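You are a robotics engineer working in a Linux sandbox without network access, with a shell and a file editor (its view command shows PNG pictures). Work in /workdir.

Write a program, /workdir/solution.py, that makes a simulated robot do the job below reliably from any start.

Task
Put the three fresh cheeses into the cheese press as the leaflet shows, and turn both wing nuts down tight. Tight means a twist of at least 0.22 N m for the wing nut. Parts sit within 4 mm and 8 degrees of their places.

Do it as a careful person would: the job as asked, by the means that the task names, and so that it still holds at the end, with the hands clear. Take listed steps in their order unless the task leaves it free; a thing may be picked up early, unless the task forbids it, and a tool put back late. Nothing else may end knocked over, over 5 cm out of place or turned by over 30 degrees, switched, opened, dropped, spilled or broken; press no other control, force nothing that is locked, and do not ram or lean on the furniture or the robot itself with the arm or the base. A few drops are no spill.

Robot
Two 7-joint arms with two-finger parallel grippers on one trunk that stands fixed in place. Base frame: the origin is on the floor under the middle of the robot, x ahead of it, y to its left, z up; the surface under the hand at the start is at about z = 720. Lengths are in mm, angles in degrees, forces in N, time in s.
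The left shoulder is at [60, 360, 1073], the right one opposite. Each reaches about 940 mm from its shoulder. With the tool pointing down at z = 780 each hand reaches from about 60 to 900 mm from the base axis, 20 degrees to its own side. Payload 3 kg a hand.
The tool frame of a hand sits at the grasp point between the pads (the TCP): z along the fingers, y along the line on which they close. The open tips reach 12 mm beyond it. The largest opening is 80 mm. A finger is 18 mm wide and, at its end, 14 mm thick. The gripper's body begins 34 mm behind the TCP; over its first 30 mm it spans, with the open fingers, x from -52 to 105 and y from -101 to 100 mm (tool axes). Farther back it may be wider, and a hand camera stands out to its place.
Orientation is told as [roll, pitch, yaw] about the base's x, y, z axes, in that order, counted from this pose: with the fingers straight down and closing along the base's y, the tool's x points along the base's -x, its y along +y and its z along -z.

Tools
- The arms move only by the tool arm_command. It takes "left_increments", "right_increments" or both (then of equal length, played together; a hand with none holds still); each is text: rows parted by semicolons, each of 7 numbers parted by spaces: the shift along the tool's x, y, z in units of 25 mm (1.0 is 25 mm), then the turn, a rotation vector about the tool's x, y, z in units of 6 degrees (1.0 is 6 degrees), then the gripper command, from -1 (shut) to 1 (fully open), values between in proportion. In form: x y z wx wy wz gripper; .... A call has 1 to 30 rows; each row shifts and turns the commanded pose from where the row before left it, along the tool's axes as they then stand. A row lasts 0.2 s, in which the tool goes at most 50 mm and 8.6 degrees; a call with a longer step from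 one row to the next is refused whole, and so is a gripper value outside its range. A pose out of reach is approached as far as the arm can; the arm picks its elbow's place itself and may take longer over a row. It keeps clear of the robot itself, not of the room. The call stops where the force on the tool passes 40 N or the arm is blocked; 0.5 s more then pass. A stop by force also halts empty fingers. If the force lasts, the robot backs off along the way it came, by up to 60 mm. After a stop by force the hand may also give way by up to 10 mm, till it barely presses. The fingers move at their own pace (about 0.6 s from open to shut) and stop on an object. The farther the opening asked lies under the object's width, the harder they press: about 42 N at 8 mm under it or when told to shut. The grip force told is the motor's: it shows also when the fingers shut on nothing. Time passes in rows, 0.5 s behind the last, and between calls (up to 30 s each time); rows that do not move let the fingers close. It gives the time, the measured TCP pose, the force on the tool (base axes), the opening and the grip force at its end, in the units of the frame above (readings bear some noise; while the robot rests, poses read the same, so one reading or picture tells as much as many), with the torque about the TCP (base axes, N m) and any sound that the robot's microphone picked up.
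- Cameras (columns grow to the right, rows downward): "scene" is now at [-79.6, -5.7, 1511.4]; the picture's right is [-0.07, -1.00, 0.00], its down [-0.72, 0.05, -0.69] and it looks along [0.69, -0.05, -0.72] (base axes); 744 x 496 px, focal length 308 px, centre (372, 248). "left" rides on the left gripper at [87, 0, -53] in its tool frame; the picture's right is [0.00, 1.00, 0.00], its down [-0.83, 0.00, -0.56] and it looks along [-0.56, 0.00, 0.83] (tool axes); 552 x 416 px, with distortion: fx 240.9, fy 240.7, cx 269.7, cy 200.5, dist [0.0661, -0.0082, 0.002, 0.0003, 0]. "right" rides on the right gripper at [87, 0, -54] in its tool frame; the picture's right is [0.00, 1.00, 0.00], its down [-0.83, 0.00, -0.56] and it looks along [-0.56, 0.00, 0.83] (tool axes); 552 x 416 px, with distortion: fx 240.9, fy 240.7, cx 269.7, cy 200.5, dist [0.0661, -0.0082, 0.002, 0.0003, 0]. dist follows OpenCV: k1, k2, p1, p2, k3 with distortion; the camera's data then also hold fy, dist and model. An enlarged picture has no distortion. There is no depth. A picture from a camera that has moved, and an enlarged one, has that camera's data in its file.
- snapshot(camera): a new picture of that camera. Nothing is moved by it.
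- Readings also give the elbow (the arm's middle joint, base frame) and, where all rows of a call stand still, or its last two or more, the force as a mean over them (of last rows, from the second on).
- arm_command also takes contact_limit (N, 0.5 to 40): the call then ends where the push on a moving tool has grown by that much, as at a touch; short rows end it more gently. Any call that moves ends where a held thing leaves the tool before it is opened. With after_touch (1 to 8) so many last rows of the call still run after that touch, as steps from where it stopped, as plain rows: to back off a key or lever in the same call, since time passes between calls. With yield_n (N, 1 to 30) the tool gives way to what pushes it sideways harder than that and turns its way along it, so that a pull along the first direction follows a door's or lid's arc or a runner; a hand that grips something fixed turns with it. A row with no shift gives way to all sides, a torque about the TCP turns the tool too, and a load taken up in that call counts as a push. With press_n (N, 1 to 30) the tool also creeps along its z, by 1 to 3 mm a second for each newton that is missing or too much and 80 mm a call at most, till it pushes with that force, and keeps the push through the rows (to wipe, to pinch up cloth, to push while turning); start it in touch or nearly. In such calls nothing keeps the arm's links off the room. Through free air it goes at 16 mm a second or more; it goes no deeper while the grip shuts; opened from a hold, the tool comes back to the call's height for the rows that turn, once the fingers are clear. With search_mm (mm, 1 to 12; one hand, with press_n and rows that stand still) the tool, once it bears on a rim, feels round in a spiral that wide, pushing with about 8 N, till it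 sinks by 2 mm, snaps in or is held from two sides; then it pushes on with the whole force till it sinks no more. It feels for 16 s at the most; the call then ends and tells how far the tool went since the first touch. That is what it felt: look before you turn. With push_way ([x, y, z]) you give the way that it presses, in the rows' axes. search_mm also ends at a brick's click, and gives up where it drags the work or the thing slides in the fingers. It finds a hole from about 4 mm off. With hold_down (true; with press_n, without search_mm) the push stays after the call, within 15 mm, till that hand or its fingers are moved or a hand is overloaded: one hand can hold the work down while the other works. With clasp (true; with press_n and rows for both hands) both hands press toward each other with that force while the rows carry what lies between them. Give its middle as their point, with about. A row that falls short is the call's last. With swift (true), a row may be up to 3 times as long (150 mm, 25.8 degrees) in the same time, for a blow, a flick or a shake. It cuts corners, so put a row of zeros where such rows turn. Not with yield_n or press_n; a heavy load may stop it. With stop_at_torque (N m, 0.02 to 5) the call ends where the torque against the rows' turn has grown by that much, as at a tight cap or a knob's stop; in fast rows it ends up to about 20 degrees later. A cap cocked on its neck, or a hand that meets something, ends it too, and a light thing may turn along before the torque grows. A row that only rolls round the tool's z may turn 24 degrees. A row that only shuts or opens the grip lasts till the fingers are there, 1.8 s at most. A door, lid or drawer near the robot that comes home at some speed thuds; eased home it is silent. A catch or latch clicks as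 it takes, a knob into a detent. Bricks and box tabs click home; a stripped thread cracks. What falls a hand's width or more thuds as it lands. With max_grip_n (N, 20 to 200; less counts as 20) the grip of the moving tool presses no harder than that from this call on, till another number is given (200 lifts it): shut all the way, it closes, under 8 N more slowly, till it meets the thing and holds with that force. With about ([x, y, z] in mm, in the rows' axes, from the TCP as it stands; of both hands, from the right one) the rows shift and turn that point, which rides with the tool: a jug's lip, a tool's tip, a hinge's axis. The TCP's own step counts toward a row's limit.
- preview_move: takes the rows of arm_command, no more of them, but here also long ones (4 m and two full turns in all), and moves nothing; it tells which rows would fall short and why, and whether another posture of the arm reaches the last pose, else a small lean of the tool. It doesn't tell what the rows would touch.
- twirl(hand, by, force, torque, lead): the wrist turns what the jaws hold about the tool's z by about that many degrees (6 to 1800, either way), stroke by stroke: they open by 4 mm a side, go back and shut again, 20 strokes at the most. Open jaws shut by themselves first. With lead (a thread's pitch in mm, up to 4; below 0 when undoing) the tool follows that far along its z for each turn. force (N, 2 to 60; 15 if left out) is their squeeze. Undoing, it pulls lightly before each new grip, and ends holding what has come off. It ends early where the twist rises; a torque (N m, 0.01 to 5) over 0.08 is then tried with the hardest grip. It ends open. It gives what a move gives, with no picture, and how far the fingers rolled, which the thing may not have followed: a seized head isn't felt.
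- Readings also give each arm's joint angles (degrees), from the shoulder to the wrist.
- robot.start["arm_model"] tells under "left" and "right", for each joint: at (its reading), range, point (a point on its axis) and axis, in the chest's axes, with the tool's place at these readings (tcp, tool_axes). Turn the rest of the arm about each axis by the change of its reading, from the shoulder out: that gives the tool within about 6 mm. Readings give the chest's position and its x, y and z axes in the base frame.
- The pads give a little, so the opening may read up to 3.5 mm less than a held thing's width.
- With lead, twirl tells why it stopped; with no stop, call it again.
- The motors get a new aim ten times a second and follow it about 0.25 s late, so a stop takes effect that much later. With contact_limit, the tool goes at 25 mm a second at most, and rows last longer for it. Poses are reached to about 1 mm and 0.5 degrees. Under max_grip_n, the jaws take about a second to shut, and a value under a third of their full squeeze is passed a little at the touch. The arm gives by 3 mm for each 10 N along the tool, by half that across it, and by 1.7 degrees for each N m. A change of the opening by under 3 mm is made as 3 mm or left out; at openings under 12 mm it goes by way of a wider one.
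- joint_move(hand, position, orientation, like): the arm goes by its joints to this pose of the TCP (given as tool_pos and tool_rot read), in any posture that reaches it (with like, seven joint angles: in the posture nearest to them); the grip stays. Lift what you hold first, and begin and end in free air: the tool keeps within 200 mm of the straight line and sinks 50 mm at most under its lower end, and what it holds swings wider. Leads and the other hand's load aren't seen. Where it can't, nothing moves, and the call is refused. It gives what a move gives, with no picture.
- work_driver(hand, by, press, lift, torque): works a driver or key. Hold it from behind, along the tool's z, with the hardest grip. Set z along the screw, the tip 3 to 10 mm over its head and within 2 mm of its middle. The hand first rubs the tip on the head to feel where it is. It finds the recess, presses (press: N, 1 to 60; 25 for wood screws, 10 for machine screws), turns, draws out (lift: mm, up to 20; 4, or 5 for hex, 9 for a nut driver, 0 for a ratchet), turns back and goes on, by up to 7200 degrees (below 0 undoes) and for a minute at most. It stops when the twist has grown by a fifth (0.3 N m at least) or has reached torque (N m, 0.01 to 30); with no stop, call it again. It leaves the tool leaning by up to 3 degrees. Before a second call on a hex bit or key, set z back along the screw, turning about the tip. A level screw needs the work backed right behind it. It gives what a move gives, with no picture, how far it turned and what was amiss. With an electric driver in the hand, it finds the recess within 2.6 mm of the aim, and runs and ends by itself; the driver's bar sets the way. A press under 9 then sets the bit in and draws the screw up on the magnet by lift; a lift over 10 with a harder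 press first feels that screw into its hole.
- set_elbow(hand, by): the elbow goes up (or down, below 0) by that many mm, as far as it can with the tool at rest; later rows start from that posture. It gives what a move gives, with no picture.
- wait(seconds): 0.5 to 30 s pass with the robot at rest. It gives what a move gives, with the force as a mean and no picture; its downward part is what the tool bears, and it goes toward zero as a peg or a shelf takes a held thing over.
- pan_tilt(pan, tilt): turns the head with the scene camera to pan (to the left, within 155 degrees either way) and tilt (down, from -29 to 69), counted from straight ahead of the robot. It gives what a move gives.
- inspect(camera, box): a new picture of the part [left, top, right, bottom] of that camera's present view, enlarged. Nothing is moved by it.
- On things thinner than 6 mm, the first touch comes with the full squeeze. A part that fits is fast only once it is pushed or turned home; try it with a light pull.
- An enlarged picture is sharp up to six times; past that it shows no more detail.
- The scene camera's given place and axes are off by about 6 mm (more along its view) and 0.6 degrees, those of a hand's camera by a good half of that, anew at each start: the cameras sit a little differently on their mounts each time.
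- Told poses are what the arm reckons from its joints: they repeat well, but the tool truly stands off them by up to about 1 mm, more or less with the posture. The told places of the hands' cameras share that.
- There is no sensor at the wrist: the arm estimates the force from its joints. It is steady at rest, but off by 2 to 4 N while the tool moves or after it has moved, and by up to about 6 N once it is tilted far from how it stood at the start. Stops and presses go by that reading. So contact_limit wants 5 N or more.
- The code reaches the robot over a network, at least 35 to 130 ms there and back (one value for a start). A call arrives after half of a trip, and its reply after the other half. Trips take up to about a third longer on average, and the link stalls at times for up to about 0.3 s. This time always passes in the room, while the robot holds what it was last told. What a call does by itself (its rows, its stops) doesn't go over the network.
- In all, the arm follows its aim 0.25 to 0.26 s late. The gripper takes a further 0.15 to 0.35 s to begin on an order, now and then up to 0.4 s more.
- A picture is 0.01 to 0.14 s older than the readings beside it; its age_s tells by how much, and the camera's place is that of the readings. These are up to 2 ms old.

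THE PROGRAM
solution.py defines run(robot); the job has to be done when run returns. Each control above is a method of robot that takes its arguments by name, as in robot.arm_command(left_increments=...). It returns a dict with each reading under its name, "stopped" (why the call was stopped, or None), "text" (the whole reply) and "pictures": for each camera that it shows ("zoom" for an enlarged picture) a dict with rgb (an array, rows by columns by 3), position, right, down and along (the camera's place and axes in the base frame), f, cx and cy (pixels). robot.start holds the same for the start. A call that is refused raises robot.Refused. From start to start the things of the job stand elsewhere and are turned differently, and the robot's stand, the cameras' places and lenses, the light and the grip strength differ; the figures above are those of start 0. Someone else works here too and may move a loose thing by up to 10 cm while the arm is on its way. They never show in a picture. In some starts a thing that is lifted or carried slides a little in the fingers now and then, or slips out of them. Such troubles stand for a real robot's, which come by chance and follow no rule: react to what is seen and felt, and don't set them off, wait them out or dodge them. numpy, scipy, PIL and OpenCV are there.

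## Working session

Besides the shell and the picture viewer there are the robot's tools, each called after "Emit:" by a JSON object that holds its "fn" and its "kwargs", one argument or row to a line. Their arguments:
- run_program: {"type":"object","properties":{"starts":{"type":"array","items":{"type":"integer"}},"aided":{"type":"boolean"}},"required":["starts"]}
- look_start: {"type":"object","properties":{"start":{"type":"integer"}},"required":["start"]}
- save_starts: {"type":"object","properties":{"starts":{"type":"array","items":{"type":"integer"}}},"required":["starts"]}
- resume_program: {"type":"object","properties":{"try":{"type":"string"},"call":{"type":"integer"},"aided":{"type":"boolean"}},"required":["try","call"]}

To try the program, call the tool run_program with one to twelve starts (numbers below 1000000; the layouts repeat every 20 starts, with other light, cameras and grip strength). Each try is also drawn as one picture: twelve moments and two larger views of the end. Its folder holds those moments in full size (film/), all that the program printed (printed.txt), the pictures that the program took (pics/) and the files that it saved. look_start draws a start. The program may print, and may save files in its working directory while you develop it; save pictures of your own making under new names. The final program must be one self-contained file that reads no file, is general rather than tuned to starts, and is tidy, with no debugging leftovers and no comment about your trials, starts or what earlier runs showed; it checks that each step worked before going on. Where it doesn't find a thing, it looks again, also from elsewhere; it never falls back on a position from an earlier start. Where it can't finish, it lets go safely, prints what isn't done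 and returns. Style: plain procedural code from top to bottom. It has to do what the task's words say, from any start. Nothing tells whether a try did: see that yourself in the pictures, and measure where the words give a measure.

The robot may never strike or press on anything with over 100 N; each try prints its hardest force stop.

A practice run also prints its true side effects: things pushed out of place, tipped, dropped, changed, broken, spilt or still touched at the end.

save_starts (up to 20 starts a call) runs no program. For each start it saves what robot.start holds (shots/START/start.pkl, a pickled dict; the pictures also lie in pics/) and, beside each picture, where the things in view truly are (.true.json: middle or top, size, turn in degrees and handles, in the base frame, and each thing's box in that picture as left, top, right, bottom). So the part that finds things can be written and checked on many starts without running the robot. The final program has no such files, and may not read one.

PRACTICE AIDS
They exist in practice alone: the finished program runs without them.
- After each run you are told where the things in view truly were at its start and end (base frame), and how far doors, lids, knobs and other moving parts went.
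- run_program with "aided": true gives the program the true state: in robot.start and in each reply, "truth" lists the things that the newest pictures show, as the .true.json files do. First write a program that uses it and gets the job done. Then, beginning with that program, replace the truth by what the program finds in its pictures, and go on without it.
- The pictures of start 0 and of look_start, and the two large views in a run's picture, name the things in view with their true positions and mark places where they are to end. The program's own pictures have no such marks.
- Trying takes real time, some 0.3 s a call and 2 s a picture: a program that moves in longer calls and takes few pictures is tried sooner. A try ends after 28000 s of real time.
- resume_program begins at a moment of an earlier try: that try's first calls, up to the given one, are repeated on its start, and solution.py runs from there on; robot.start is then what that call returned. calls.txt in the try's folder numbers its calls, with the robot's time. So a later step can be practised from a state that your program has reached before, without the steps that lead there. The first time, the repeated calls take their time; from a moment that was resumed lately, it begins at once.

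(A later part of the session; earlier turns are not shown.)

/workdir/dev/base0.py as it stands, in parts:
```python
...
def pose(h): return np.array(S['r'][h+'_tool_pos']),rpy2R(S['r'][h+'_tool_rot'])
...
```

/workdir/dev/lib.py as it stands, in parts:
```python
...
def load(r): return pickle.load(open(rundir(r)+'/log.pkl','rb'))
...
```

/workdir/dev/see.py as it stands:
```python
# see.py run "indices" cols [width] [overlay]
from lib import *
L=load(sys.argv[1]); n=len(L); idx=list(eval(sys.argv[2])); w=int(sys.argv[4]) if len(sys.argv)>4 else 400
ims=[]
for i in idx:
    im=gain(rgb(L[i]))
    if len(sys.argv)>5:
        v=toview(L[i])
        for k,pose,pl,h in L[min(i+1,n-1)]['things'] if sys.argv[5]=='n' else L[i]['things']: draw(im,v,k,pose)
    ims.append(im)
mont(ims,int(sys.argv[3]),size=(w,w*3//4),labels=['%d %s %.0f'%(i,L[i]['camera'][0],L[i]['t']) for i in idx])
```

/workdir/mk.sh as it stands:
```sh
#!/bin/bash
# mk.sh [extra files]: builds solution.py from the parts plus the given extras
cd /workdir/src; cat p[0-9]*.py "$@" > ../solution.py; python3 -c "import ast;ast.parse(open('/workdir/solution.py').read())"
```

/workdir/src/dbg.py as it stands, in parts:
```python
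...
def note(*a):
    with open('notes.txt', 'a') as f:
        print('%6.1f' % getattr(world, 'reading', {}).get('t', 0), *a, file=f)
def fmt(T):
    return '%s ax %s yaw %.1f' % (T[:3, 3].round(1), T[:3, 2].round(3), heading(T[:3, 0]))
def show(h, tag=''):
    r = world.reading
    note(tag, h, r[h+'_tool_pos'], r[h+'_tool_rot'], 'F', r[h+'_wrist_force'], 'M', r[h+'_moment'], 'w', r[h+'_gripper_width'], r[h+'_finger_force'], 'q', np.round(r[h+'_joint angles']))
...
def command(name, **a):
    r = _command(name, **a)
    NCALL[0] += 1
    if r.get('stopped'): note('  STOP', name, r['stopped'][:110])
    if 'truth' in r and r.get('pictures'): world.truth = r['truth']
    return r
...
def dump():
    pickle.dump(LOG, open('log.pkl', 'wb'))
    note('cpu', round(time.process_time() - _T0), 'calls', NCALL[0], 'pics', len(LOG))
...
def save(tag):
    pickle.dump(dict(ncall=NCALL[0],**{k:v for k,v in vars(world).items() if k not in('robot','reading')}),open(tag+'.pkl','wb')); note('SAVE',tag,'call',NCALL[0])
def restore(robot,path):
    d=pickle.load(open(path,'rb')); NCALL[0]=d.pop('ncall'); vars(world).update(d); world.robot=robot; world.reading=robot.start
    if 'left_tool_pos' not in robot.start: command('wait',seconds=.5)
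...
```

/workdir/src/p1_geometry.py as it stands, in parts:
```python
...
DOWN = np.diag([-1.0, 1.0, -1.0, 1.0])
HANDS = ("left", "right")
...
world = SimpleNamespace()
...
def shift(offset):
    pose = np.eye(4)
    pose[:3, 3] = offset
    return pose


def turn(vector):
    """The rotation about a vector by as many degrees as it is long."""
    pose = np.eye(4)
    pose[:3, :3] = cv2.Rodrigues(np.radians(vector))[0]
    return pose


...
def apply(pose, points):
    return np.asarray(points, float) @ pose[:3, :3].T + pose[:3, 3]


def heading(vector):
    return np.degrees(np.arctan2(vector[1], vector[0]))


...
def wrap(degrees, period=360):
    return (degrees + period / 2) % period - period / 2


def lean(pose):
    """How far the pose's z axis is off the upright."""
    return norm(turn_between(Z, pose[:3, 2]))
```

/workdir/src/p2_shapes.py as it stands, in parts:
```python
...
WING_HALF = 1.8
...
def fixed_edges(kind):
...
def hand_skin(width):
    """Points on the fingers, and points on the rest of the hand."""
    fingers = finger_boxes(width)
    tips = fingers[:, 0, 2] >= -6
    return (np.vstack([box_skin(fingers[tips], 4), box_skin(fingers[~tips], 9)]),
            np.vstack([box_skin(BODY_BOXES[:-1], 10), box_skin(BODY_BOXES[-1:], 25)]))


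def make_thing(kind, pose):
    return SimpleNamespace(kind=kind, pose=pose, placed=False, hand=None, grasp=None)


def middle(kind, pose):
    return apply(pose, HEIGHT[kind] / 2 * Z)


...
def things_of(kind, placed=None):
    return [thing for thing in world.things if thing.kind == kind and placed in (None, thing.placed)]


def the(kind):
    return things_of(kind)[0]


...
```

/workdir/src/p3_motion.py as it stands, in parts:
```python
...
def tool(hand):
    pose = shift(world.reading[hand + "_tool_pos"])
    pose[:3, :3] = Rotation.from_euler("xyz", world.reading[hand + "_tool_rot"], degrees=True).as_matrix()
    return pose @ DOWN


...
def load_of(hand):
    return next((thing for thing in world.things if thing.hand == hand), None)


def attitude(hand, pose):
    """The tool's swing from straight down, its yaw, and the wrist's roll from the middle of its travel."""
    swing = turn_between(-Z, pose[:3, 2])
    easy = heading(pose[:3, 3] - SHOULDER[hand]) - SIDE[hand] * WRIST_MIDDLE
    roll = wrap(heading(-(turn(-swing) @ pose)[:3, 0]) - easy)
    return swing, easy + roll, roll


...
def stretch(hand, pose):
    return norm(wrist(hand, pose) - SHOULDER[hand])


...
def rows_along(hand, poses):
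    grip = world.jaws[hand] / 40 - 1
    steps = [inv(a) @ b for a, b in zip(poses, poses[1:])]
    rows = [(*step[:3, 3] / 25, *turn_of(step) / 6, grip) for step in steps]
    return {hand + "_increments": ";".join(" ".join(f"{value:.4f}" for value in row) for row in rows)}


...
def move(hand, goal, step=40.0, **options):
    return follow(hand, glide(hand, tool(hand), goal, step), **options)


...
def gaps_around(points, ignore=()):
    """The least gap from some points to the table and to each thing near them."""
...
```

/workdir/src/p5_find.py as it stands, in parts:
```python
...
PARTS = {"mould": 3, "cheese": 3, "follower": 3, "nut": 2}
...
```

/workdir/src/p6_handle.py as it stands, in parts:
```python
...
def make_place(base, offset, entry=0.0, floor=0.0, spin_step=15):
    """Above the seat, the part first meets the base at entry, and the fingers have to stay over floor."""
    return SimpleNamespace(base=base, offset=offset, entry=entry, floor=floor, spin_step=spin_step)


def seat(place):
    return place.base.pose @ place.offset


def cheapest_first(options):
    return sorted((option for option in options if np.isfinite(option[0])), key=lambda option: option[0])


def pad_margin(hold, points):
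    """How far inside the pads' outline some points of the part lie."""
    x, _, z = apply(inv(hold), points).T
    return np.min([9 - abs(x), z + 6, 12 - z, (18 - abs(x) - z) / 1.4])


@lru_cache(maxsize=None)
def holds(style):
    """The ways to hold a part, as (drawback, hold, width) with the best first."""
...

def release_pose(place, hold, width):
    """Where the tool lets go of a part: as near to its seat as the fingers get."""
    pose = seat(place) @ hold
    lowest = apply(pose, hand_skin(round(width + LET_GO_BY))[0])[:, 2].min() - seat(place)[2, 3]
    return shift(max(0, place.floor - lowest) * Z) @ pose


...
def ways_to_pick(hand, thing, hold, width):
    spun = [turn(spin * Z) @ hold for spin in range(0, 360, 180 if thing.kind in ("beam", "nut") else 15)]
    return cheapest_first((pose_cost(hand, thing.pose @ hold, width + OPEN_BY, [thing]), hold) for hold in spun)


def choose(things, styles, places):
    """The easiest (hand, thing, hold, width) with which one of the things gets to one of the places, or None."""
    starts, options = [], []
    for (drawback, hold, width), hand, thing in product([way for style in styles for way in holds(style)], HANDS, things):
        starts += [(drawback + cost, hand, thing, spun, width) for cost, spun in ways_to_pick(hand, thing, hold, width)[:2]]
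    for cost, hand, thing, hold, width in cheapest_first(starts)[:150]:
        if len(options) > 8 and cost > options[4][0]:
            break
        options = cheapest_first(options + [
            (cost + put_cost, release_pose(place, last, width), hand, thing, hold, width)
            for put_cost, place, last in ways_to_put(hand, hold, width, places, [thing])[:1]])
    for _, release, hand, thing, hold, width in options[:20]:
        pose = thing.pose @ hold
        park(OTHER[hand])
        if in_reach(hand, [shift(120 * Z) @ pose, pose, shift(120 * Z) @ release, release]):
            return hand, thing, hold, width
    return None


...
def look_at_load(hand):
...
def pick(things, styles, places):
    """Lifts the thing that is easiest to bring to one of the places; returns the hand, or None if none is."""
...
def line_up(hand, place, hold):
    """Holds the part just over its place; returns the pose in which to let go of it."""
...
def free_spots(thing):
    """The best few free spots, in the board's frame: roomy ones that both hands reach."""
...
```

View /workdir/a.png

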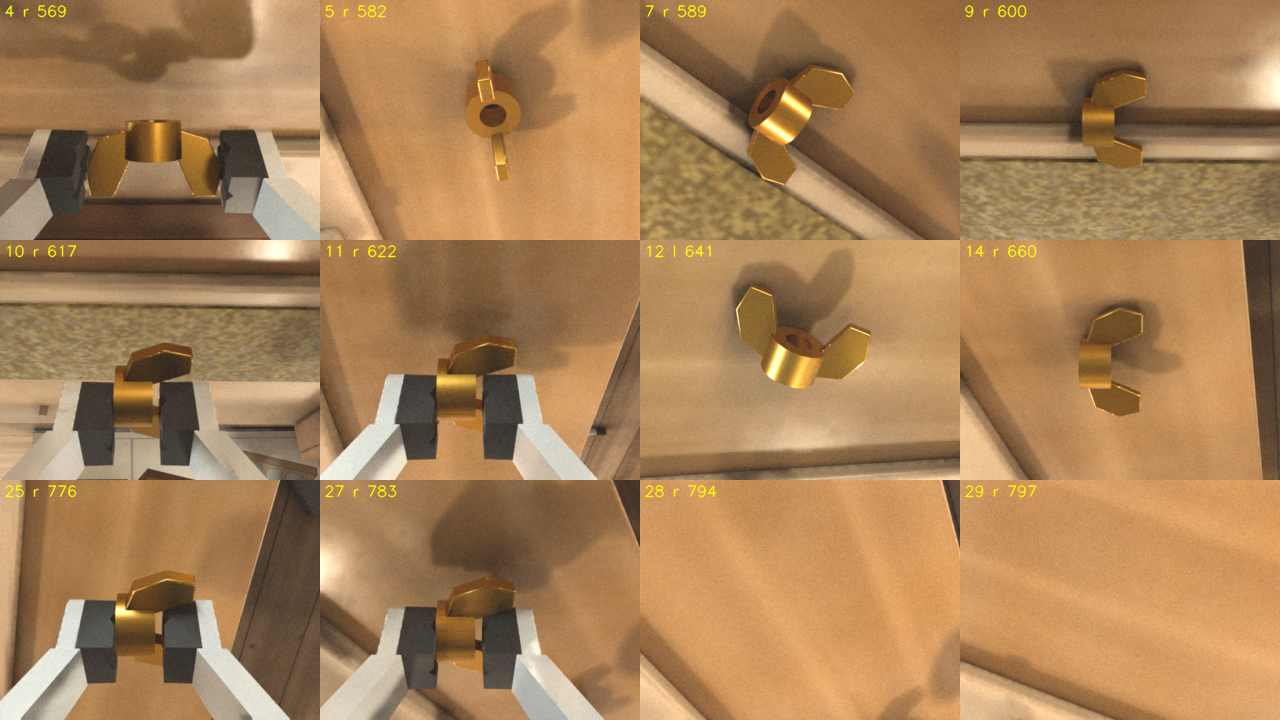

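```bash
cd /workdir; python3 - <<'EOF'
import re
p='src/p6_handle.py'; s=open(p).read()
a=s.index('@lru_cache(maxsize=None)\ndef holds(style):'); b=s.index('def release_pose')
new='''def nut_holds(frames, contacts, width):
    """Slides the pads of each (drawback, frame) about and keeps the holds in which they cover the contacts."""
    found = []
    for (drawback, frame), x, z in product(frames, (0, 2.5, -2.5, 5, -5), np.arange(0, 11, 1.25)):
        hold = frame @ shift((-x, 0, -z))
        margin = pad_margin(hold, contacts)
        if margin > 1:
            found.append((drawback + 3 * np.exp(-margin / 2), hold, width))
    return found


def holds(style, thing):
    """The ways to hold a part, as (drawback, hold, width)."""
    across = turn(-90 * Z) @ DOWN
    if style in ("mould", "cheese", "follower"):
        width, heights = {"mould": (60, (52, 40)), "cheese": (51, (37, 27)), "follower": (24, (35, 28))}[style]
        return [(abs(tilt) / 80 + 0.8 * rank, shift(height * Z) @ turn(tilt * Y) @ DOWN, width)
                for rank, height in enumerate(heights) for tilt in (0, 12, -12, 25, -25, 40, -40, 55, -55)]
    if style in ("beam flat", "beam slanted"):
        return [(abs(slant) / 12, shift((0, 47, 9)) @ turn(slant * Y) @ shift(5.5 * Z) @ across, 32 + abs(slant) // 6)
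                for slant in ((0,) if style == "beam flat" else (0, 8, -8, 16, -16, 24, -24))]
    if style == "nut hub":
        return [(0, shift(13.5 * Z) @ DOWN, 18)]
    up = thing.pose[2, :3]
    side = 1 if up[1] > 0 else -1
    if style == "nut ends":
        frames = [(0.5 + abs(skew) / 15 + abs(roll - 90) / 80,
                   shift((10 * end, 0, 11)) @ turn(side * (90 - end * (90 - roll)) * Z) @ turn((90 + skew) * Y) @ across, end)
                  for end in (1, -1) for roll in (110, 90, 70, 50, 30) for skew in (0, 12, -12, 24, -24)]
        return [way for drawback, frame, end in frames
                for way in nut_holds([(drawback, frame)], [(7 * end, 0, 0), (14 * end, 0, 22)], 22)[::3]]
    roll = np.clip(wrap(heading(up) - 90, 180), -24, 24) * (lean(thing.pose) > 40)
    found = []
    for skew in {round(roll), round(roll / 2)}:
        corner = np.array([21, np.clip(skew / 4, -WING_HALF, WING_HALF), 0])
        frames = [(abs(skew) / 40, shift(14 * Z) @ turn(skew * Z) @ turn(-side * tilt * X) @ across)
                  for tilt in (0, 20, 35, 45, 55, 67, 90, 115)]
        found += nut_holds(frames, [14 * Z + corner, 14 * Z - corner], 40)
    return found


'''
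s=s[:a]+new+s[b:]
s=s.replace('''    for (drawback, hold, width), hand, thing in product([way for style in styles for way in holds(style)], HANDS, things):
        starts += [(drawback + cost, hand, thing, spun, width) for cost, spun in ways_to_pick(hand, thing, hold, width)[:2]]
''','''    for style, thing in product(styles, things):
        for (drawback, hold, width), hand in product(holds(style, thing), HANDS):
            starts += [(drawback + cost, hand, thing, spun, width)
                       for cost, spun in ways_to_pick(hand, thing, hold, width)[:2]]
''')
open(p,'w').write(s)
EOF
grep -n "def ways_to_pick" -A4 src/p6_handle.py
```

```text
83:def ways_to_pick(hand, thing, hold, width):
84-    spun = [turn(spin * Z) @ hold for spin in range(0, 360, 180 if thing.kind in ("beam", "nut") else 15)]
85-    return cheapest_first((pose_cost(hand, thing.pose @ hold, width + OPEN_BY, [thing]), hold) for hold in spun)
86-
87-
```

```bash
cd /workdir; python3 - <<'EOF'
p='src/p6_handle.py'; s=open(p).read()
a=s.index('def pad_margin'); b=s.index('def release_pose')
new='''def pad_holds(drawback, frame, contacts, width, offsets):
    """Slides the pads about and keeps the holds in which they cover the points of contact."""
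    found = []
    for x, z in offsets:
        hold = frame @ shift((-x, 0, -z))
        along, _, deep = apply(inv(hold), contacts).T
        margin = np.min([9 - abs(along), deep + 6, 12 - deep, (18 - abs(along) - deep) / 1.4])
        if margin > 1:
            found.append((drawback + 3 * np.exp(-margin / 2), hold, width))
    return found


def holds(style, thing):
    """The ways to hold a part, as (drawback, hold, width)."""
    across = turn(-90 * Z) @ DOWN
    if style in ("mould", "cheese", "follower"):
        width, heights = {"mould": (60, (52, 40)), "cheese": (51, (37, 27)), "follower": (24, (35, 28))}[style]
        return [(abs(tilt) / 80 + 0.8 * rank, shift(height * Z) @ turn(tilt * Y) @ DOWN, width)
                for rank, height in enumerate(heights) for tilt in (0, 12, -12, 25, -25, 40, -40, 55, -55)]
    if style in ("beam flat", "beam slanted"):
        return [(abs(slant) / 12, shift((0, 47, 9)) @ turn(slant * Y) @ shift(5.5 * Z) @ across, 32 + abs(slant) // 6)
                for slant in ((0,) if style == "beam flat" else (0, 8, -8, 16, -16, 24, -24))]
    if style == "nut hub":
        return [(0, shift(13.5 * Z) @ DOWN, 18)]
    found, up = [], thing.pose[2, :3]
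    side = 1 if up[1] > 0 else -1
    if style == "nut tips":
        roll = np.clip(wrap(heading(up) - 90, 180), -24, 24) * (lean(thing.pose) > 40)
        for skew, tilt in product({round(roll), round(roll / 2)}, (0, 20, 35, 45, 55, 67, 90, 115)):
            corner = np.array([21, np.clip(skew / 4, -WING_HALF, WING_HALF), 0])
            frame = shift(14 * Z) @ turn(skew * Z) @ turn(-side * tilt * X) @ across
            found += pad_holds(abs(skew) / 40, frame, [14 * Z + corner, 14 * Z - corner], 40,
                               product((0, 2.5, -2.5, 5, -5), np.arange(1, 11, 1.25)))
    else:
        for end, roll, skew in product((1, -1), (-20, 0, 20, 40, 60), (0, 12, -12, 24, -24)):
            frame = shift((10 * end, 0, 11)) @ turn(side * (90 - end * roll) * Z) @ turn((90 + skew) * Y) @ across
            found += pad_holds(0.5 + abs(skew) / 15 + abs(roll) / 80, frame, [(7 * end, 0, 0), (14 * end, 0, 22)], 22,
                               product([0], (2, 4, 6, 8)))
    return found


'''
s=s[:a]+new+s[b:]
s=s.replace('''    spun = [turn(spin * Z) @ hold for spin in range(0, 360, 180 if thing.kind in ("beam", "nut") else 15)]
''','''    if thing.kind == "nut":
        spun = [hold, hold @ turn(180 * Z)]
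    else:
        spun = [turn(spin * Z) @ hold for spin in range(0, 360, 180 if thing.kind == "beam" else 15)]
''')
open(p,'w').write(s)
EOF
cat > dev/u3.py <<'EOF'
from lib import *
from multiprocessing import Pool
import time
F=pickle.load(open('fixed.pkl','rb')); C=pickle.load(open('cands.pkl','rb'))
def flat(p,z): return shift((*p[:2,3],z))@turn(heading(p[:3,0])*Z)
def in_reach(*a): return True
def park(h): pass
def setup(r):
    world.things=[make_thing(k,flat(p,z)) for k,p,z in zip(('bed','beam','board','leaflet'),F[r],(730,742,720,720))]
    world.middle=the('board').pose
    the('beam').pose=the('bed').pose@shift(112*Z)
    world.things+=[make_thing(c['kind'],c['q']) for c in C if c['r']==r and c['k']<PARTS[c['kind']] and c['kind']=='nut']
def rest(nut):
    pts=fixed_edges('nut')[:,:3]
    for i in range(3): nut.pose=shift(-gaps_around(apply(nut.pose,pts),things_of('nut')).min()*Z)@nut.pose
def job(r):
    setup(r); out=[]
    board=the('board')
    for nut in things_of('nut'):
        rest(nut); t0=time.process_time()
        spot = free_spots(nut)[0]
        standing = [make_place(board, spot @ shift(9 * np.sin(np.radians(tip)) * Z) @ turn(tip * Y), spin_step=15) for tip in (0, 12, 24)]
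        lying = [make_place(board, spot @ shift(9.5 * Z) @ turn(yaw * Z) @ turn(90 * X) @ shift(-7 * Z), floor=-8, spin_step=180) for yaw in (-120, -90, -60)]
        up=nut.pose[2,:3]
        o='%s b%s tilt %3.0f roll %3.0f yawz %4.0f'%(r[-3:],apply(inv(board.pose),middle('nut',nut.pose)).round(),lean(nut.pose),wrap(heading(up)-90,180),heading(nut.pose[:3,2]))
        for st,pl in ((['nut tips'],standing),(['nut tips'],lying),(['nut ends'],lying)):
            c=choose([nut],st,pl)
            if c:
                p=nut.pose@c[2]; g=gaps_around(apply(p,hand_skin(c[3]+15)[0]),[nut]).min()
                o+=' | %s sw %2.0f gap %.1f'%(c[0][0],180-lean(p),g)
            else: o+=' |       -        '
        out.append(o+' %.0fs'%(time.process_time()-t0))
    return '\n'.join(out)
if __name__=='__main__':
    with Pool(2) as p:
        for o in p.imap(job,list(F)): print(o,flush=True)
EOF
cd dev; export OMP_NUM_THREADS=1; time python3 u3.py
```

```text
multiprocessing.pool.RemoteTraceback: 
"""
Traceback (most recent call last):
  File "/workdir/dev/u3.py", line 27, in job
    c=choose([nut],st,pl)
  File "/workdir/src/p6_handle.py", line 100, in choose
    park(OTHER[hand])
    ~~~~^^^^^^^^^^^^^
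  File "/workdir/src/p3_motion.py", line 197, in park
    if norm((goal - tool(hand))[:3, 3]) > 10:
                    ~~~~^^^^^^
  File "/workdir/src/p3_motion.py", line 23, in tool
    pose = shift(world.reading[hand + "_tool_pos"])
                 ^^^^^^^^^^^^^
AttributeError: 'types.SimpleNamespace' object has no attribute 'reading'
"""

The above exception was the direct cause of the following exception:

Traceback (most recent call last):
  File "/workdir/dev/u3.py", line 36, in <module>
    for o in p.imap(job,list(F)): print(o,flush=True)
             ~~~~~~^^^^^^^^^^^^^
AttributeError: 'types.SimpleNamespace' object has no attribute 'reading'

real	0m4.592s
user	0m8.700s
sys	0m0.063s
```

```bash
cd /workdir/dev; sed -i 's/^def in_reach(\*a): return True/import lib; lib.in_reach=lambda *a: True/; s/^def park(h): pass/lib.park=lambda h: None/' u3.py; export OMP_NUM_THREADS=1; time python3 u3.py
```

```text
007 b[ -65. -433.   15.] tilt  89 roll -11 yawz   92 | r sw 44 gap 3.2 | r sw  1 gap 2.5 | r sw 11 gap 0.6 6s
007 b[-124. -288.   16.] tilt  98 roll -10 yawz   91 | r sw 43 gap 0.7 | r sw 31 gap 0.4 | r sw 13 gap 8.8 3s
101 b[  83. -395.   19.] tilt  89 roll  -0 yawz  -12 |       -         | r sw  1 gap 4.3 | r sw  1 gap 4.7 2s
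101 b[ 124. -263.   12.] tilt  90 roll  -2 yawz   -7 |       -         | r sw 25 gap 6.3 |       -         2s
102 b[  94. -395.   19.] tilt  88 roll  15 yawz  148 | r sw 44 gap 1.3 | r sw  2 gap 1.9 | r sw 15 gap 6.0 5s
102 b[  94. -323.   19.] tilt  88 roll  -7 yawz   73 |       -         | r sw  4 gap 6.0 | r sw  7 gap 4.7 4s
103 b[ 127. -395.   10.] tilt  93 roll   1 yawz  169 | r sw 26 gap 1.7 | r sw  3 gap 2.0 |       -         3s
103 b[  97. -209.   19.] tilt  89 roll  17 yawz   35 |       -         |       -         | r sw  3 gap 5.3 1s
104 b[  13. -273.   19.] tilt  89 roll   5 yawz  -74 | r sw 34 gap 2.1 | r sw  3 gap 3.6 | r sw  5 gap 4.0 5s
104 b[-134. -413.    9.] tilt  95 roll   9 yawz    5 | r sw 40 gap 3.4 | r sw  5 gap 2.3 |       -         3s
105 b[ -18. -363.   21.] tilt  88 roll -16 yawz  -21 | r sw 21 gap 0.8 | r sw  2 gap 2.5 | r sw 16 gap 5.4 4s
105 b[ 122. -312.   10.] tilt 100 roll -18 yawz   99 |       -         |       -         |       -         2s
106 b[  70. -443.    9.] tilt  91 roll  -3 yawz -115 | r sw 24 gap 1.1 | r sw 24 gap 1.1 |       -         1s
106 b[-120. -314.   15.] tilt  92 roll  -8 yawz   31 |       -         |       -         | r sw 13 gap 2.1 2s
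107 b[   6. -218.   18.] tilt 122 roll   0 yawz   -5 |       -         | r sw  7 gap 1.3 |       -         1s
107 b[  -1. -429.   13.] tilt  86 roll  -9 yawz   64 | r sw 32 gap 1.3 | r sw  6 gap 0.4 | r sw  9 gap 1.0 3s
108 b[ -33. -357.   21.] tilt  91 roll  19 yawz   26 | r sw 36 gap 1.8 | r sw  1 gap 1.5 | r sw 19 gap 6.2 2s
108 b[ -24. -283.   21.] tilt  96 roll  -9 yawz -138 | r sw 29 gap 1.8 | r sw  7 gap 1.5 | r sw 10 gap 2.4 3s
109 b[ 106. -360.   19.] tilt  89 roll  17 yawz  140 | r sw 44 gap 2.2 | r sw  1 gap 1.6 | r sw 17 gap 6.7 3s
109 b[  53. -412.   19.] tilt  90 roll  13 yawz   88 | r sw 45 gap 0.9 | r sw  0 gap 1.6 | r sw 13 gap 5.9 6s
110 b[ -78. -445.   10.] tilt  93 roll  23 yawz -138 |       -         |       -         | r sw 45 gap 0.6 1s
110 b[  89. -196.   19.] tilt  92 roll  -8 yawz -130 | r sw 25 gap 2.9 | r sw 25 gap 2.8 | r sw  9 gap 4.2 2s
111 b[   0. -419.   19.] tilt  90 roll  24 yawz -128 | r sw 26 gap 2.6 | r sw 12 gap 3.2 | r sw 24 gap 6.9 2s
111 b[ 124. -227.   18.] tilt  90 roll  17 yawz  114 |       -         | r sw  0 gap 0.4 | r sw 21 gap 7.2 2s
112 b[  -2. -304.   19.] tilt 103 roll   1 yawz  125 | r sw 48 gap 3.1 | r sw 13 gap 2.6 | r sw  1 gap 2.2 5s
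112 b[-108. -442.   10.] tilt  87 roll  14 yawz  113 | r sw 42 gap 0.6 | r sw  8 gap 1.7 | r sw  7 gap 0.8 2s
113 b[-134. -300.    9.] tilt  97 roll  -4 yawz   98 |       -         |       -         | r sw  8 gap 1.3 3s
113 b[  90. -408.   20.] tilt  87 roll  -9 yawz   72 |       -         | r sw  5 gap 4.0 | r sw 10 gap 5.2 4s
114 b[  75. -315.   19.] tilt  93 roll  12 yawz  -54 |       -         | r sw  3 gap 1.3 | r sw  9 gap 4.7 2s
114 b[-109. -337.   22.] tilt   6 roll -41 yawz   79 | r sw  6 gap 5.0 |       -         |       -         2s
115 b[   3. -380.   19.] tilt  92 roll  15 yawz  144 | r sw 37 gap 1.3 | r sw  2 gap 1.1 | r sw 15 gap 3.0 3s
115 b[ 105. -209.   19.] tilt  91 roll -18 yawz -142 | r sw 24 gap 1.2 | r sw 24 gap 1.2 | r sw 18 gap 5.9 1s
116 b[ 121. -312.    9.] tilt  96 roll -18 yawz  167 |       -         |       -         |       -         1s
116 b[ -40. -454.    9.] tilt  91 roll   6 yawz   81 | r sw 36 gap 5.3 | r sw  3 gap 2.9 |       -         6s
117 b[-126. -292.    9.] tilt  97 roll  18 yawz  110 |       -         |       -         |       -         2s
117 b[ -39. -343.   21.] tilt  95 roll   4 yawz -164 | r sw 28 gap 2.8 | r sw  5 gap 3.5 | r sw  6 gap 2.6 6s
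118 b[ -29. -450.    9.] tilt  91 roll   0 yawz  105 | r sw 36 gap 4.8 | r sw  1 gap 4.0 |       -         3s
118 b[ 121. -352.   12.] tilt  93 roll  21 yawz  -87 |       -         |       -         |       -         1s
119 b[ -67. -216.   21.] tilt  92 roll  16 yawz  155 | r sw 47 gap 1.7 | r sw  2 gap 1.0 | r sw 16 gap 4.9 7s
119 b[   3. -212.   19.] tilt  95 roll  -6 yawz -163 | r sw 28 gap 2.7 | r sw  5 gap 2.1 | r sw  8 gap 0.5 4s
real	1m4.759s
user	2m1.276s
sys	0m0.044s
```

```bash
cd /workdir/dev; cat > u4.py <<'EOF'
from u3 import *
for r,i in (('008_start105',1),('009_start116',0),('009_start117',0),('009_start118',1),('008_start104',1),('009_start116',1),('009_start118',0)):
    setup(r); nut=things_of('nut')[i]; rest(nut); b=the('board')
    print(r,fmt(nut.pose),'in board',apply(inv(b.pose)@nut.pose,[(0,0,0),(21,0,14),(-21,0,14)]).round(1).tolist(), 'leaf',apply(inv(the('leaflet').pose),nut.pose[:3,3]).round())
    H=holds('nut ends',nut); rows=[]
    for d,h,w in H:
        for hh in (h,h@turn(180*Z)):
            p=nut.pose@hh; f,bo=(apply(p,s) for s in hand_skin(37))
            rows.append((gaps_around(f,[nut]).min(),gaps_around(bo).min(),712-stretch('right',p),attitude('right',p)[2],180-lean(p),d))
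    rows=np.array(rows); print(len(H)); print(rows[np.argsort(-rows[:,0])[:4]].round(1))
EOF
python3 u4.py
```

```text
008_start105 [ 806.6 -366.7  731.8] ax [-0.16  0.97 -0.18] yaw -174.1 in board [[124.1, -322.2, 11.8], [101.5, -311.6, 15.8], [141.1, -305.8, 2.8]] leaf [-243. -194.   12.]
166
[[  0.4  28.1 -33.8 140.3  18.    2.6]
 [  0.4  31.2 -33.8 -39.7  18.    2.6]
 [ -0.4  25.6  37.2 144.2   2.5   2.5]
 [ -0.4  25.6  37.2 -35.8   2.5   2.5]]
009_start116 [ 831.6 -300.9  730.3] ax [-0.97  0.22 -0.1 ] yaw -104.4 in board [[131.2, -314.3, 10.3], [112.1, -330.0, 15.4], [123.3, -291.7, 2.4]] leaf [-181. -144.   10.]
166
[[   0.1   12.2    8.8   28.8    6.4    2.2]
 [   0.1   12.2    8.8 -151.2    6.4    2.2]
 [  -1.3  -21.4  -27.6   40.3   44.1    3.6]
 [  -1.3   -6.4  -27.6 -139.7   44.1    3.6]]
009_start117 [ 618.2 -318.6  730.3] ax [-0.34  0.93 -0.13] yaw -157.8 in board [[-122.4, -302.9, 10.3], [-145.3, -296.1, 2.2], [-107.5, -283.0, 14.8]] leaf [-443. -163.   10.]
166
[[  0.   31.2 214.7 149.1   7.7   1.4]
 [  0.   31.2 214.7 -30.9   7.7   1.4]
 [ -0.1  33.  266.3 150.4  19.    0.9]
 [ -0.1  32.2 266.3 -29.6  19.    0.9]]
009_start118 [ 827.5 -488.1  732.7] ax [ 0.05 -1.   -0.06] yaw 4.1 in board [[120.7, -340.6, 12.7], [141.1, -353.1, 4.5], [101.9, -356.0, 19.3]] leaf [-143. -137.   13.]
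166
[[  2.6  10.   -6.3 -32.    3.4   1.6]
 [  2.6 -37.   -6.3 148.    3.4   1.6]
 [  0.8 -12.1 -79.8 -31.5  20.9   0.9]
 [  0.8 -56.1 -79.8 148.5  20.9   0.9]]
008_start104 [ 625.  -505.8  729.9] ax [ 0.99  0.09 -0.09] yaw 95.9 in board [[-144.5, -413.9, 9.9], [-132.7, -392.0, 5.4], [-128.5, -433.3, 12.0]] leaf [-442.  -82.   10.]
166
[[  -1.2   28.7  193.5   63.6   12.8    2.2]
 [  -1.2   28.7  193.5 -116.4   12.8    2.2]
 [  -1.4   31.2  214.9 -113.6   11.3    2.6]
 [  -1.4   31.2  214.9   66.4   11.3    2.6]]
009_start116 [ 664.  -457.3  729.2] ax [ 0.15  0.99 -0.02] yaw 171.4 in board [[-41.6, -465.0, 9.2], [-59.5, -447.4, 6.6], [-18.5, -455.1, 11.1]] leaf [-326. -321.    9.]
166
[[ -0.5  30.3 180.5 -44.8  12.3   2.6]
 [ -0.5  30.3 180.5 135.2  12.3   2.6]
 [ -1.1  27.4 113.1 -47.1  17.4   2.2]
 [ -1.1  27.4 113.1 132.9  17.4   2.2]]
009_start118 [ 680.3 -607.8  729.3] ax [-0.26  0.97 -0.02] yaw -165.0 in board [[-26.2, -460.6, 9.3], [-50.1, -452.6, 8.9], [-9.5, -441.6, 9.0]] leaf [-274. -274.    9.]
166
[[ -0.9  31.2  94.2  -9.3  10.6   2.6]
 [ -0.9  31.2  94.2 170.7  10.6   2.6]
 [ -1.   31.2 109.5 171.7  10.6   2.6]
 [ -1.   31.2 109.5  -8.3  10.6   2.6]]
```

```bash
cd /workdir; python3 - <<'EOF'
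p='src/p6_handle.py'; s=open(p).read()
a=s.index('        for end, roll, skew in product((1, -1)'); b=s.index('    return found\n\n\ndef release_pose')
new='''        for end, roll, skew in product((1, -1), (-35, -20, 0, 20, 40, 60), (0, 6, -6, 14, -14, 24, -24)):
            frame = (shift((10 * end, 2.6 * side, 11)) @ turn(side * (90 - end * roll) * Z)
                     @ turn((90 + skew) * Y) @ across)
            found += pad_holds(0.5 + abs(skew) / 15 + abs(roll) / 80, frame,
                               [(6.5 * end, 4 * side, 0), (14 * end, 1.2 * side, 22)], 22, product([0], (2, 4, 6, 7.5, 9)))
'''
s=s[:a]+new+s[b:]
open(p,'w').write(s)
EOF
cd dev; export OMP_NUM_THREADS=1; python3 u3.py | cut -c1-130
```

```text
007 b[ -65. -433.   15.] tilt  89 roll -11 yawz   92 | r sw 44 gap 3.2 | r sw  1 gap 2.5 | r sw 11 gap 1.2 7s
007 b[-124. -288.   16.] tilt  98 roll -10 yawz   91 | r sw 43 gap 0.7 | r sw 31 gap 0.4 | r sw 13 gap 9.4 3s
101 b[  83. -395.   19.] tilt  89 roll  -0 yawz  -12 |       -         | r sw  1 gap 4.3 | r sw  1 gap 5.3 3s
101 b[ 124. -263.   12.] tilt  90 roll  -2 yawz   -7 |       -         | r sw 25 gap 6.3 |       -         3s
102 b[  94. -395.   19.] tilt  88 roll  15 yawz  148 | r sw 44 gap 1.3 | r sw  2 gap 1.9 | r sw 15 gap 6.6 6s
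102 b[  94. -323.   19.] tilt  88 roll  -7 yawz   73 |       -         | r sw  4 gap 6.0 | r sw 13 gap 6.2 5s
103 b[ 127. -395.   10.] tilt  93 roll   1 yawz  169 | r sw 26 gap 1.7 | r sw  3 gap 2.0 |       -         3s
103 b[  97. -209.   19.] tilt  89 roll  17 yawz   35 |       -         |       -         | r sw  3 gap 9.3 1s
104 b[  13. -273.   19.] tilt  89 roll   5 yawz  -74 | r sw 34 gap 2.1 | r sw  3 gap 3.6 | r sw  5 gap 4.6 6s
104 b[-134. -413.    9.] tilt  95 roll   9 yawz    5 | r sw 40 gap 3.4 | r sw  5 gap 2.3 | r sw 14 gap 1.6 4s
105 b[ -18. -363.   21.] tilt  88 roll -16 yawz  -21 | r sw 21 gap 0.8 | r sw  2 gap 2.5 | r sw 16 gap 6.0 6s
105 b[ 122. -312.   10.] tilt 100 roll -18 yawz   99 |       -         |       -         | r sw  5 gap 0.6 2s
106 b[  70. -443.    9.] tilt  91 roll  -3 yawz -115 | r sw 24 gap 1.1 | r sw 24 gap 1.1 | r sw  8 gap 1.5 2s
106 b[-120. -314.   15.] tilt  92 roll  -8 yawz   31 |       -         |       -         | r sw  8 gap 0.6 2s
107 b[   6. -218.   18.] tilt 122 roll   0 yawz   -5 |       -         | r sw  7 gap 1.3 |       -         1s
107 b[  -1. -429.   13.] tilt  86 roll  -9 yawz   64 | r sw 32 gap 1.3 | r sw  6 gap 0.4 | r sw  9 gap 1.6 4s
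108 b[ -33. -357.   21.] tilt  91 roll  19 yawz   26 | r sw 36 gap 1.8 | r sw  1 gap 1.5 | r sw 19 gap 6.8 2s
108 b[ -24. -283.   21.] tilt  96 roll  -9 yawz -138 | r sw 29 gap 1.8 | r sw  7 gap 1.5 | r sw 10 gap 3.0 4s
109 b[ 106. -360.   19.] tilt  89 roll  17 yawz  140 | r sw 44 gap 2.2 | r sw  1 gap 1.6 | r sw 17 gap 7.3 4s
109 b[  53. -412.   19.] tilt  90 roll  13 yawz   88 | r sw 45 gap 0.9 | r sw  0 gap 1.6 | r sw 13 gap 6.5 7s
110 b[ -78. -445.   10.] tilt  93 roll  23 yawz -138 |       -         |       -         | r sw  4 gap 1.4 1s
110 b[  89. -196.   19.] tilt  92 roll  -8 yawz -130 | r sw 25 gap 2.9 | r sw 25 gap 2.8 | r sw  9 gap 4.8 3s
111 b[   0. -419.   19.] tilt  90 roll  24 yawz -128 | r sw 26 gap 2.6 | r sw 12 gap 3.2 | r sw 24 gap 7.5 3s
111 b[ 124. -227.   18.] tilt  90 roll  17 yawz  114 |       -         | r sw  0 gap 0.4 | r sw 22 gap 6.8 3s
112 b[  -2. -304.   19.] tilt 103 roll   1 yawz  125 | r sw 48 gap 3.1 | r sw 13 gap 2.6 | r sw  7 gap 0.8 5s
112 b[-108. -442.   10.] tilt  87 roll  14 yawz  113 | r sw 42 gap 0.6 | r sw  8 gap 1.7 | r sw 14 gap 2.1 3s
113 b[-134. -300.    9.] tilt  97 roll  -4 yawz   98 |       -         |       -         | r sw  8 gap 1.9 4s
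113 b[  90. -408.   20.] tilt  87 roll  -9 yawz   72 |       -         | r sw  5 gap 4.0 | r sw 11 gap 6.9 4s
114 b[  75. -315.   19.] tilt  93 roll  12 yawz  -54 |       -         | r sw  3 gap 1.3 | r sw  9 gap 6.8 3s
114 b[-109. -337.   22.] tilt   6 roll -41 yawz   79 | r sw  6 gap 5.0 |       -         |       -         2s
115 b[   3. -380.   19.] tilt  92 roll  15 yawz  144 | r sw 37 gap 1.3 | r sw  2 gap 1.1 | r sw 15 gap 3.5 3s
115 b[ 105. -209.   19.] tilt  91 roll -18 yawz -142 | r sw 24 gap 1.2 | r sw 24 gap 1.2 | r sw 18 gap 7.9 2s
116 b[ 121. -312.    9.] tilt  96 roll -18 yawz  167 |       -         |       -         | r sw  2 gap 1.6 2s
116 b[ -40. -454.    9.] tilt  91 roll   6 yawz   81 | r sw 36 gap 5.3 | r sw  3 gap 2.9 | r sw 15 gap 0.8 7s
117 b[-126. -292.    9.] tilt  97 roll  18 yawz  110 |       -         |       -         | r sw 19 gap 1.9 2s
117 b[ -39. -343.   21.] tilt  95 roll   4 yawz -164 | r sw 28 gap 2.8 | r sw  5 gap 3.5 | r sw  6 gap 3.2 6s
118 b[ -29. -450.    9.] tilt  91 roll   0 yawz  105 | r sw 36 gap 4.8 | r sw  1 gap 4.0 |       -         4s
118 b[ 121. -352.   12.] tilt  93 roll  21 yawz  -87 |       -         |       -         | r sw  3 gap 1.7 1s
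119 b[ -67. -216.   21.] tilt  92 roll  16 yawz  155 | r sw 47 gap 1.7 | r sw  2 gap 1.0 | r sw 16 gap 5.5 7s
119 b[   3. -212.   19.] tilt  95 roll  -6 yawz -163 | r sw 28 gap 2.7 | r sw  5 gap 2.1 | r sw  8 gap 2.6 5s
```

```bash
cd /workdir; cat > src/e_c.py <<'EOF'
def run(robot):
    restore(robot,'/workdir/runs/018_start0/up0.pkl')
    try:
        nut=[n for n in things_of('nut') if lean(n.pose)<8][0]
        bed=the('bed')
        place=make_place(bed,shift((0,-128,130)),14,0.5)
        hand=pick([nut],['nut hub'],[place]); show(hand,'picked')
        held=inv(nut.grasp)
        opts=[(abs(attitude(hand,seat(place)@turn(s*Z)@held)[2]-135),turn(s*Z)@held) for s in range(0,360,5)]
        hold=cheapest_first(opts)[0][1]
        release=line_up(hand,place,hold); show(hand,'hover'); save('hover')
        command('wait',seconds=1); show(hand,'rest')
        move(hand,release,1.5,contact_limit=5); show(hand,'down'); note(fmt(nut.pose))
        command('wait',seconds=1); show(hand,'rest')
        look_at_load(hand); save('down')
    except Trouble as e: print(e); note('TROUBLE',e)
    finally:
        dump()
EOF
./mk.sh dbg.py e_c.py
```

```text
(no output)
```

Emit:
{"fn": "resume_program", "kwargs": {
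  "try": "018_start0",
  "call": 434,
  "aided": true
}}

```text
start 0: the program ran to its end; ended at 617 s after 24 calls; force stops 0; side effects: press nut is still touched; picture: runs/019_start0/film.png
truly, at the start (base frame, mm): press bed middle [801.0, -42.0, 802.0], turned 88.0 degrees; cheese mould middle [678.0, 165.0, 761.0], turned -90.0 degrees; fresh cheese middle [718.0, -280.0, 752.0], turned -79.0 degrees; wooden follower middle [753.0, 192.0, 751.0], turned -100.0 degrees; cheese mould middle [678.0, 255.0, 761.0], turned -90.0 degrees; fresh cheese middle [817.0, -484.0, 746.0], turned 15.0 degrees; wooden follower middle [831.0, 253.0, 751.0], turned -169.0 degrees; cheese mould middle [612.0, 408.0, 756.0], turned 75.0 degrees; fresh cheese middle [791.0, -363.0, 750.0], turned -157.0 degrees; wooden follower middle [757.0, 399.0, 747.0], turned 70.0 degrees; press beam middle [663.0, -45.0, 751.0], turned -90.0 degrees; wing nut middle [615.0, -334.0, 729.0], turned -179.0 degrees; wing nut middle [674.0, -477.0, 731.0], turned -177.0 degrees; draining board middle [735.0, -45.0, 731.0], turned -90.0 degrees; cheese press leaflet middle [991.0, -237.0, 853.0], turned -86.0 degrees
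truly, at the end (base frame, mm): press bed middle [793.0, -42.0, 802.0], turned 90.0 degrees; cheese mould middle [794.0, -121.0, 787.0], turned 162.0 degrees; wooden follower middle [792.0, 36.0, 821.0], turned -145.0 degrees; cheese mould middle [794.0, -43.0, 787.0], turned -77.0 degrees; wooden follower middle [793.0, -43.0, 821.0], turned 160.0 degrees; cheese mould middle [792.0, 36.0, 787.0], turned -21.0 degrees; wooden follower middle [794.0, -120.0, 821.0], turned -51.0 degrees; press beam middle [794.0, -42.0, 851.0], turned -90.0 degrees; wing nut middle [615.0, -334.0, 729.0], turned -179.0 degrees; wing nut middle [794.0, -170.0, 885.0], turned -165.0 degrees; draining board middle [735.0, -45.0, 731.0], turned -90.0 degrees; cheese press leaflet middle [991.0, -237.0, 853.0], turned -86.0 degrees
```

```bash
cd /workdir/dev; cat ../runs/019_start0/notes.txt; python3 see.py 019 "range(n)" 3 426 n
```

```text
 585.8 choose ['nut hub'] right nut at [568.  -6. 720.] hold [ 0.  0. 14.] 180 w 18 sw 0,-1 roll 12 cpu 0
 591.0 examine nut #0 0.76 d [-0.2 -0.6 -0. ] [ 0.  -0.1 -0.2] ERR [ 0.2 -0.8  0.3] tilt 0.9/0
 601.5 grip 17.1 29.0
 603.3 fit_load #1 0.76 d [0.4 0.2 0.1] [-0.3 -0.2 -0.2] ERR [-0.2 -1.   0.5] tilt 1.3/1
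 603.3 picked right [567.4, -6.4, 784.4] [-1.1, -0.2, 91.5] F [-2.0, 1.3, -0.6] M [-0.05, -0.17, -0.05] w 17.1 29.6 q [ 36.  37.  -2. 111.   1.  30. -57.]
 607.9 fit_load #2 0.77 d [-0.3 -0.9 -0.2] [ 0.4 -0.   0.1] ERR [ 0.5 -0.2 -0.1] tilt 0.6/1
 607.9 fit_rods 0.67 d [-0.1  0.2  0. ] [ 0.  0. -0.]
 611.0 line_up sw -1,-0 roll 135
 611.0 hover right [793.9, -170.0, 897.8] [0.2, -0.2, -165.1] F [-1.8, 0.8, -0.8] M [-0.07, -0.05, -0.07] w 17.1 28.9 q [   6.   50.   13.   69.  -11.   62. -175.]
 611.0 SAVE hover call 454
 612.6 rest right [793.8, -170.0, 897.7] [0.2, -0.2, -165.1] F [-1.9, 1.1, -0.6] M [-0.08, -0.02, -0.09] w 17.1 29.7 q [   6.   50.   13.   69.  -11.   62. -175.]
 615.0   STOP arm_command stopped in row 9 (right hand): the force on the tool changed by as much as was asked; the commanded pose now l
 615.0 down right [793.6, -169.9, 888.5] [0.2, -0.2, -165.1] F [-1.3, 1.9, 1.5] M [-0.18, -0.02, 0.0] w 17.1 29.3 q [   6.   51.   13.   69.  -11.   62. -175.]
 615.0 [ 793.7 -170.3  874.4] ax [ 0.   -0.01  1.  ] yaw -165.1
 616.6 rest right [793.7, -169.8, 888.6] [0.2, -0.2, -165.1] F [-1.7, 1.9, 1.3] M [-0.18, -0.05, 0.0] w 17.1 29.3 q [   6.   51.   13.   69.  -11.   62. -175.]
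 616.6 fit_load #3 0.76 d [ 0.4  0.1 -0.2] [0.1 0.3 0. ] ERR [ 0.3 -0.2  0.3] tilt 0.7/0
 616.6 SAVE down call 458
 616.6 cpu 0 calls 458 pics 4
```

View /workdir/a.png

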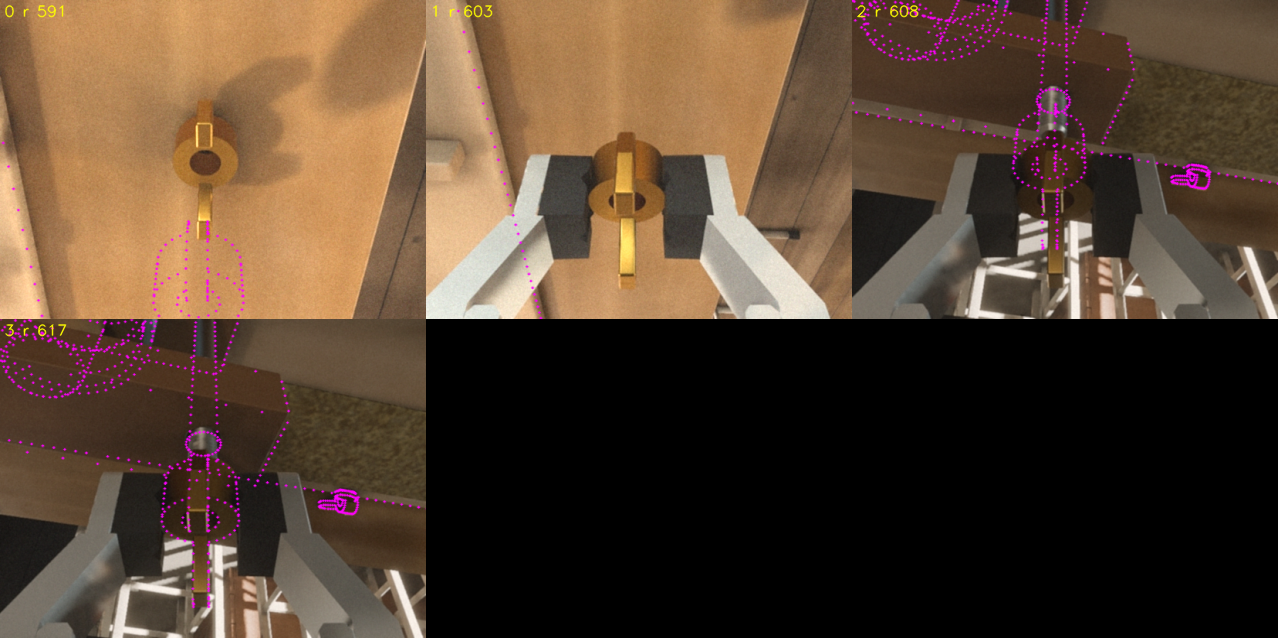

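```bash
cd /workdir; cat > src/e_c.py <<'EOF'
def run(robot):
    restore(robot,'/workdir/runs/019_start0/down.pkl')
    try:
        hand='right'; nut=load_of(hand)
        for i in range(6):
            r=command('arm_command',**rows_along(hand,[np.eye(4),turn(22*Z),turn(44*Z)]),press_n=4); show(hand,'turn')
            if i==0: note(r['text'][:300].replace('\n',' | '))
            if r.get('sound'): note(r['sound'])
        note(list(r.keys()))
        look_at_load(hand); save('turned')
        move(hand,shift(3*Z)@tool(hand),1.0,contact_limit=5); show(hand,'pull')
        look_at_load(hand)
    except Trouble as e: print(e); note('TROUBLE',e)
    finally:
        dump()
EOF
./mk.sh dbg.py e_c.py
```

```text
(no output)
```

Emit:
{"fn": "resume_program", "kwargs": {
  "try": "019_start0",
  "call": 458,
  "aided": true
}}

```text
start 0: the program ran to its end; ended at 625 s after 9 calls; force stops 0; side effects: press nut is still touched; picture: runs/020_start0/film.png
truly, at the start (base frame, mm): press bed middle [801.0, -42.0, 802.0], turned 88.0 degrees; cheese mould middle [678.0, 165.0, 761.0], turned -90.0 degrees; fresh cheese middle [718.0, -280.0, 752.0], turned -79.0 degrees; wooden follower middle [753.0, 192.0, 751.0], turned -100.0 degrees; cheese mould middle [678.0, 255.0, 761.0], turned -90.0 degrees; fresh cheese middle [817.0, -484.0, 746.0], turned 15.0 degrees; wooden follower middle [831.0, 253.0, 751.0], turned -169.0 degrees; cheese mould middle [612.0, 408.0, 756.0], turned 75.0 degrees; fresh cheese middle [791.0, -363.0, 750.0], turned -157.0 degrees; wooden follower middle [757.0, 399.0, 747.0], turned 70.0 degrees; press beam middle [663.0, -45.0, 751.0], turned -90.0 degrees; wing nut middle [615.0, -334.0, 729.0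], turned -179.0 degrees; wing nut middle [674.0, -477.0, 731.0], turned -177.0 degrees; draining board middle [735.0, -45.0, 731.0], turned -90.0 degrees; cheese press leaflet middle [991.0, -237.0, 853.0], turned -86.0 degrees
truly, at the end (base frame, mm): press bed middle [793.0, -42.0, 802.0], turned 90.0 degrees; cheese mould middle [794.0, -121.0, 787.0], turned 162.0 degrees; wooden follower middle [792.0, 35.0, 821.0], turned -145.0 degrees; cheese mould middle [794.0, -43.0, 787.0], turned -76.0 degrees; wooden follower middle [794.0, -43.0, 821.0], turned 160.0 degrees; cheese mould middle [792.0, 36.0, 787.0], turned -21.0 degrees; wooden follower middle [795.0, -121.0, 821.0], turned -51.0 degrees; press beam middle [794.0, -42.0, 851.0], turned -90.0 degrees; wing nut middle [615.0, -334.0, 729.0], turned -179.0 degrees; wing nut middle [793.0, -170.0, 878.0], turned -68.0 degrees; draining board middle [735.0, -45.0, 731.0], turned -90.0 degrees; cheese press leaflet middle [991.0, -237.0, 853.0], turned -86.0 degrees
```

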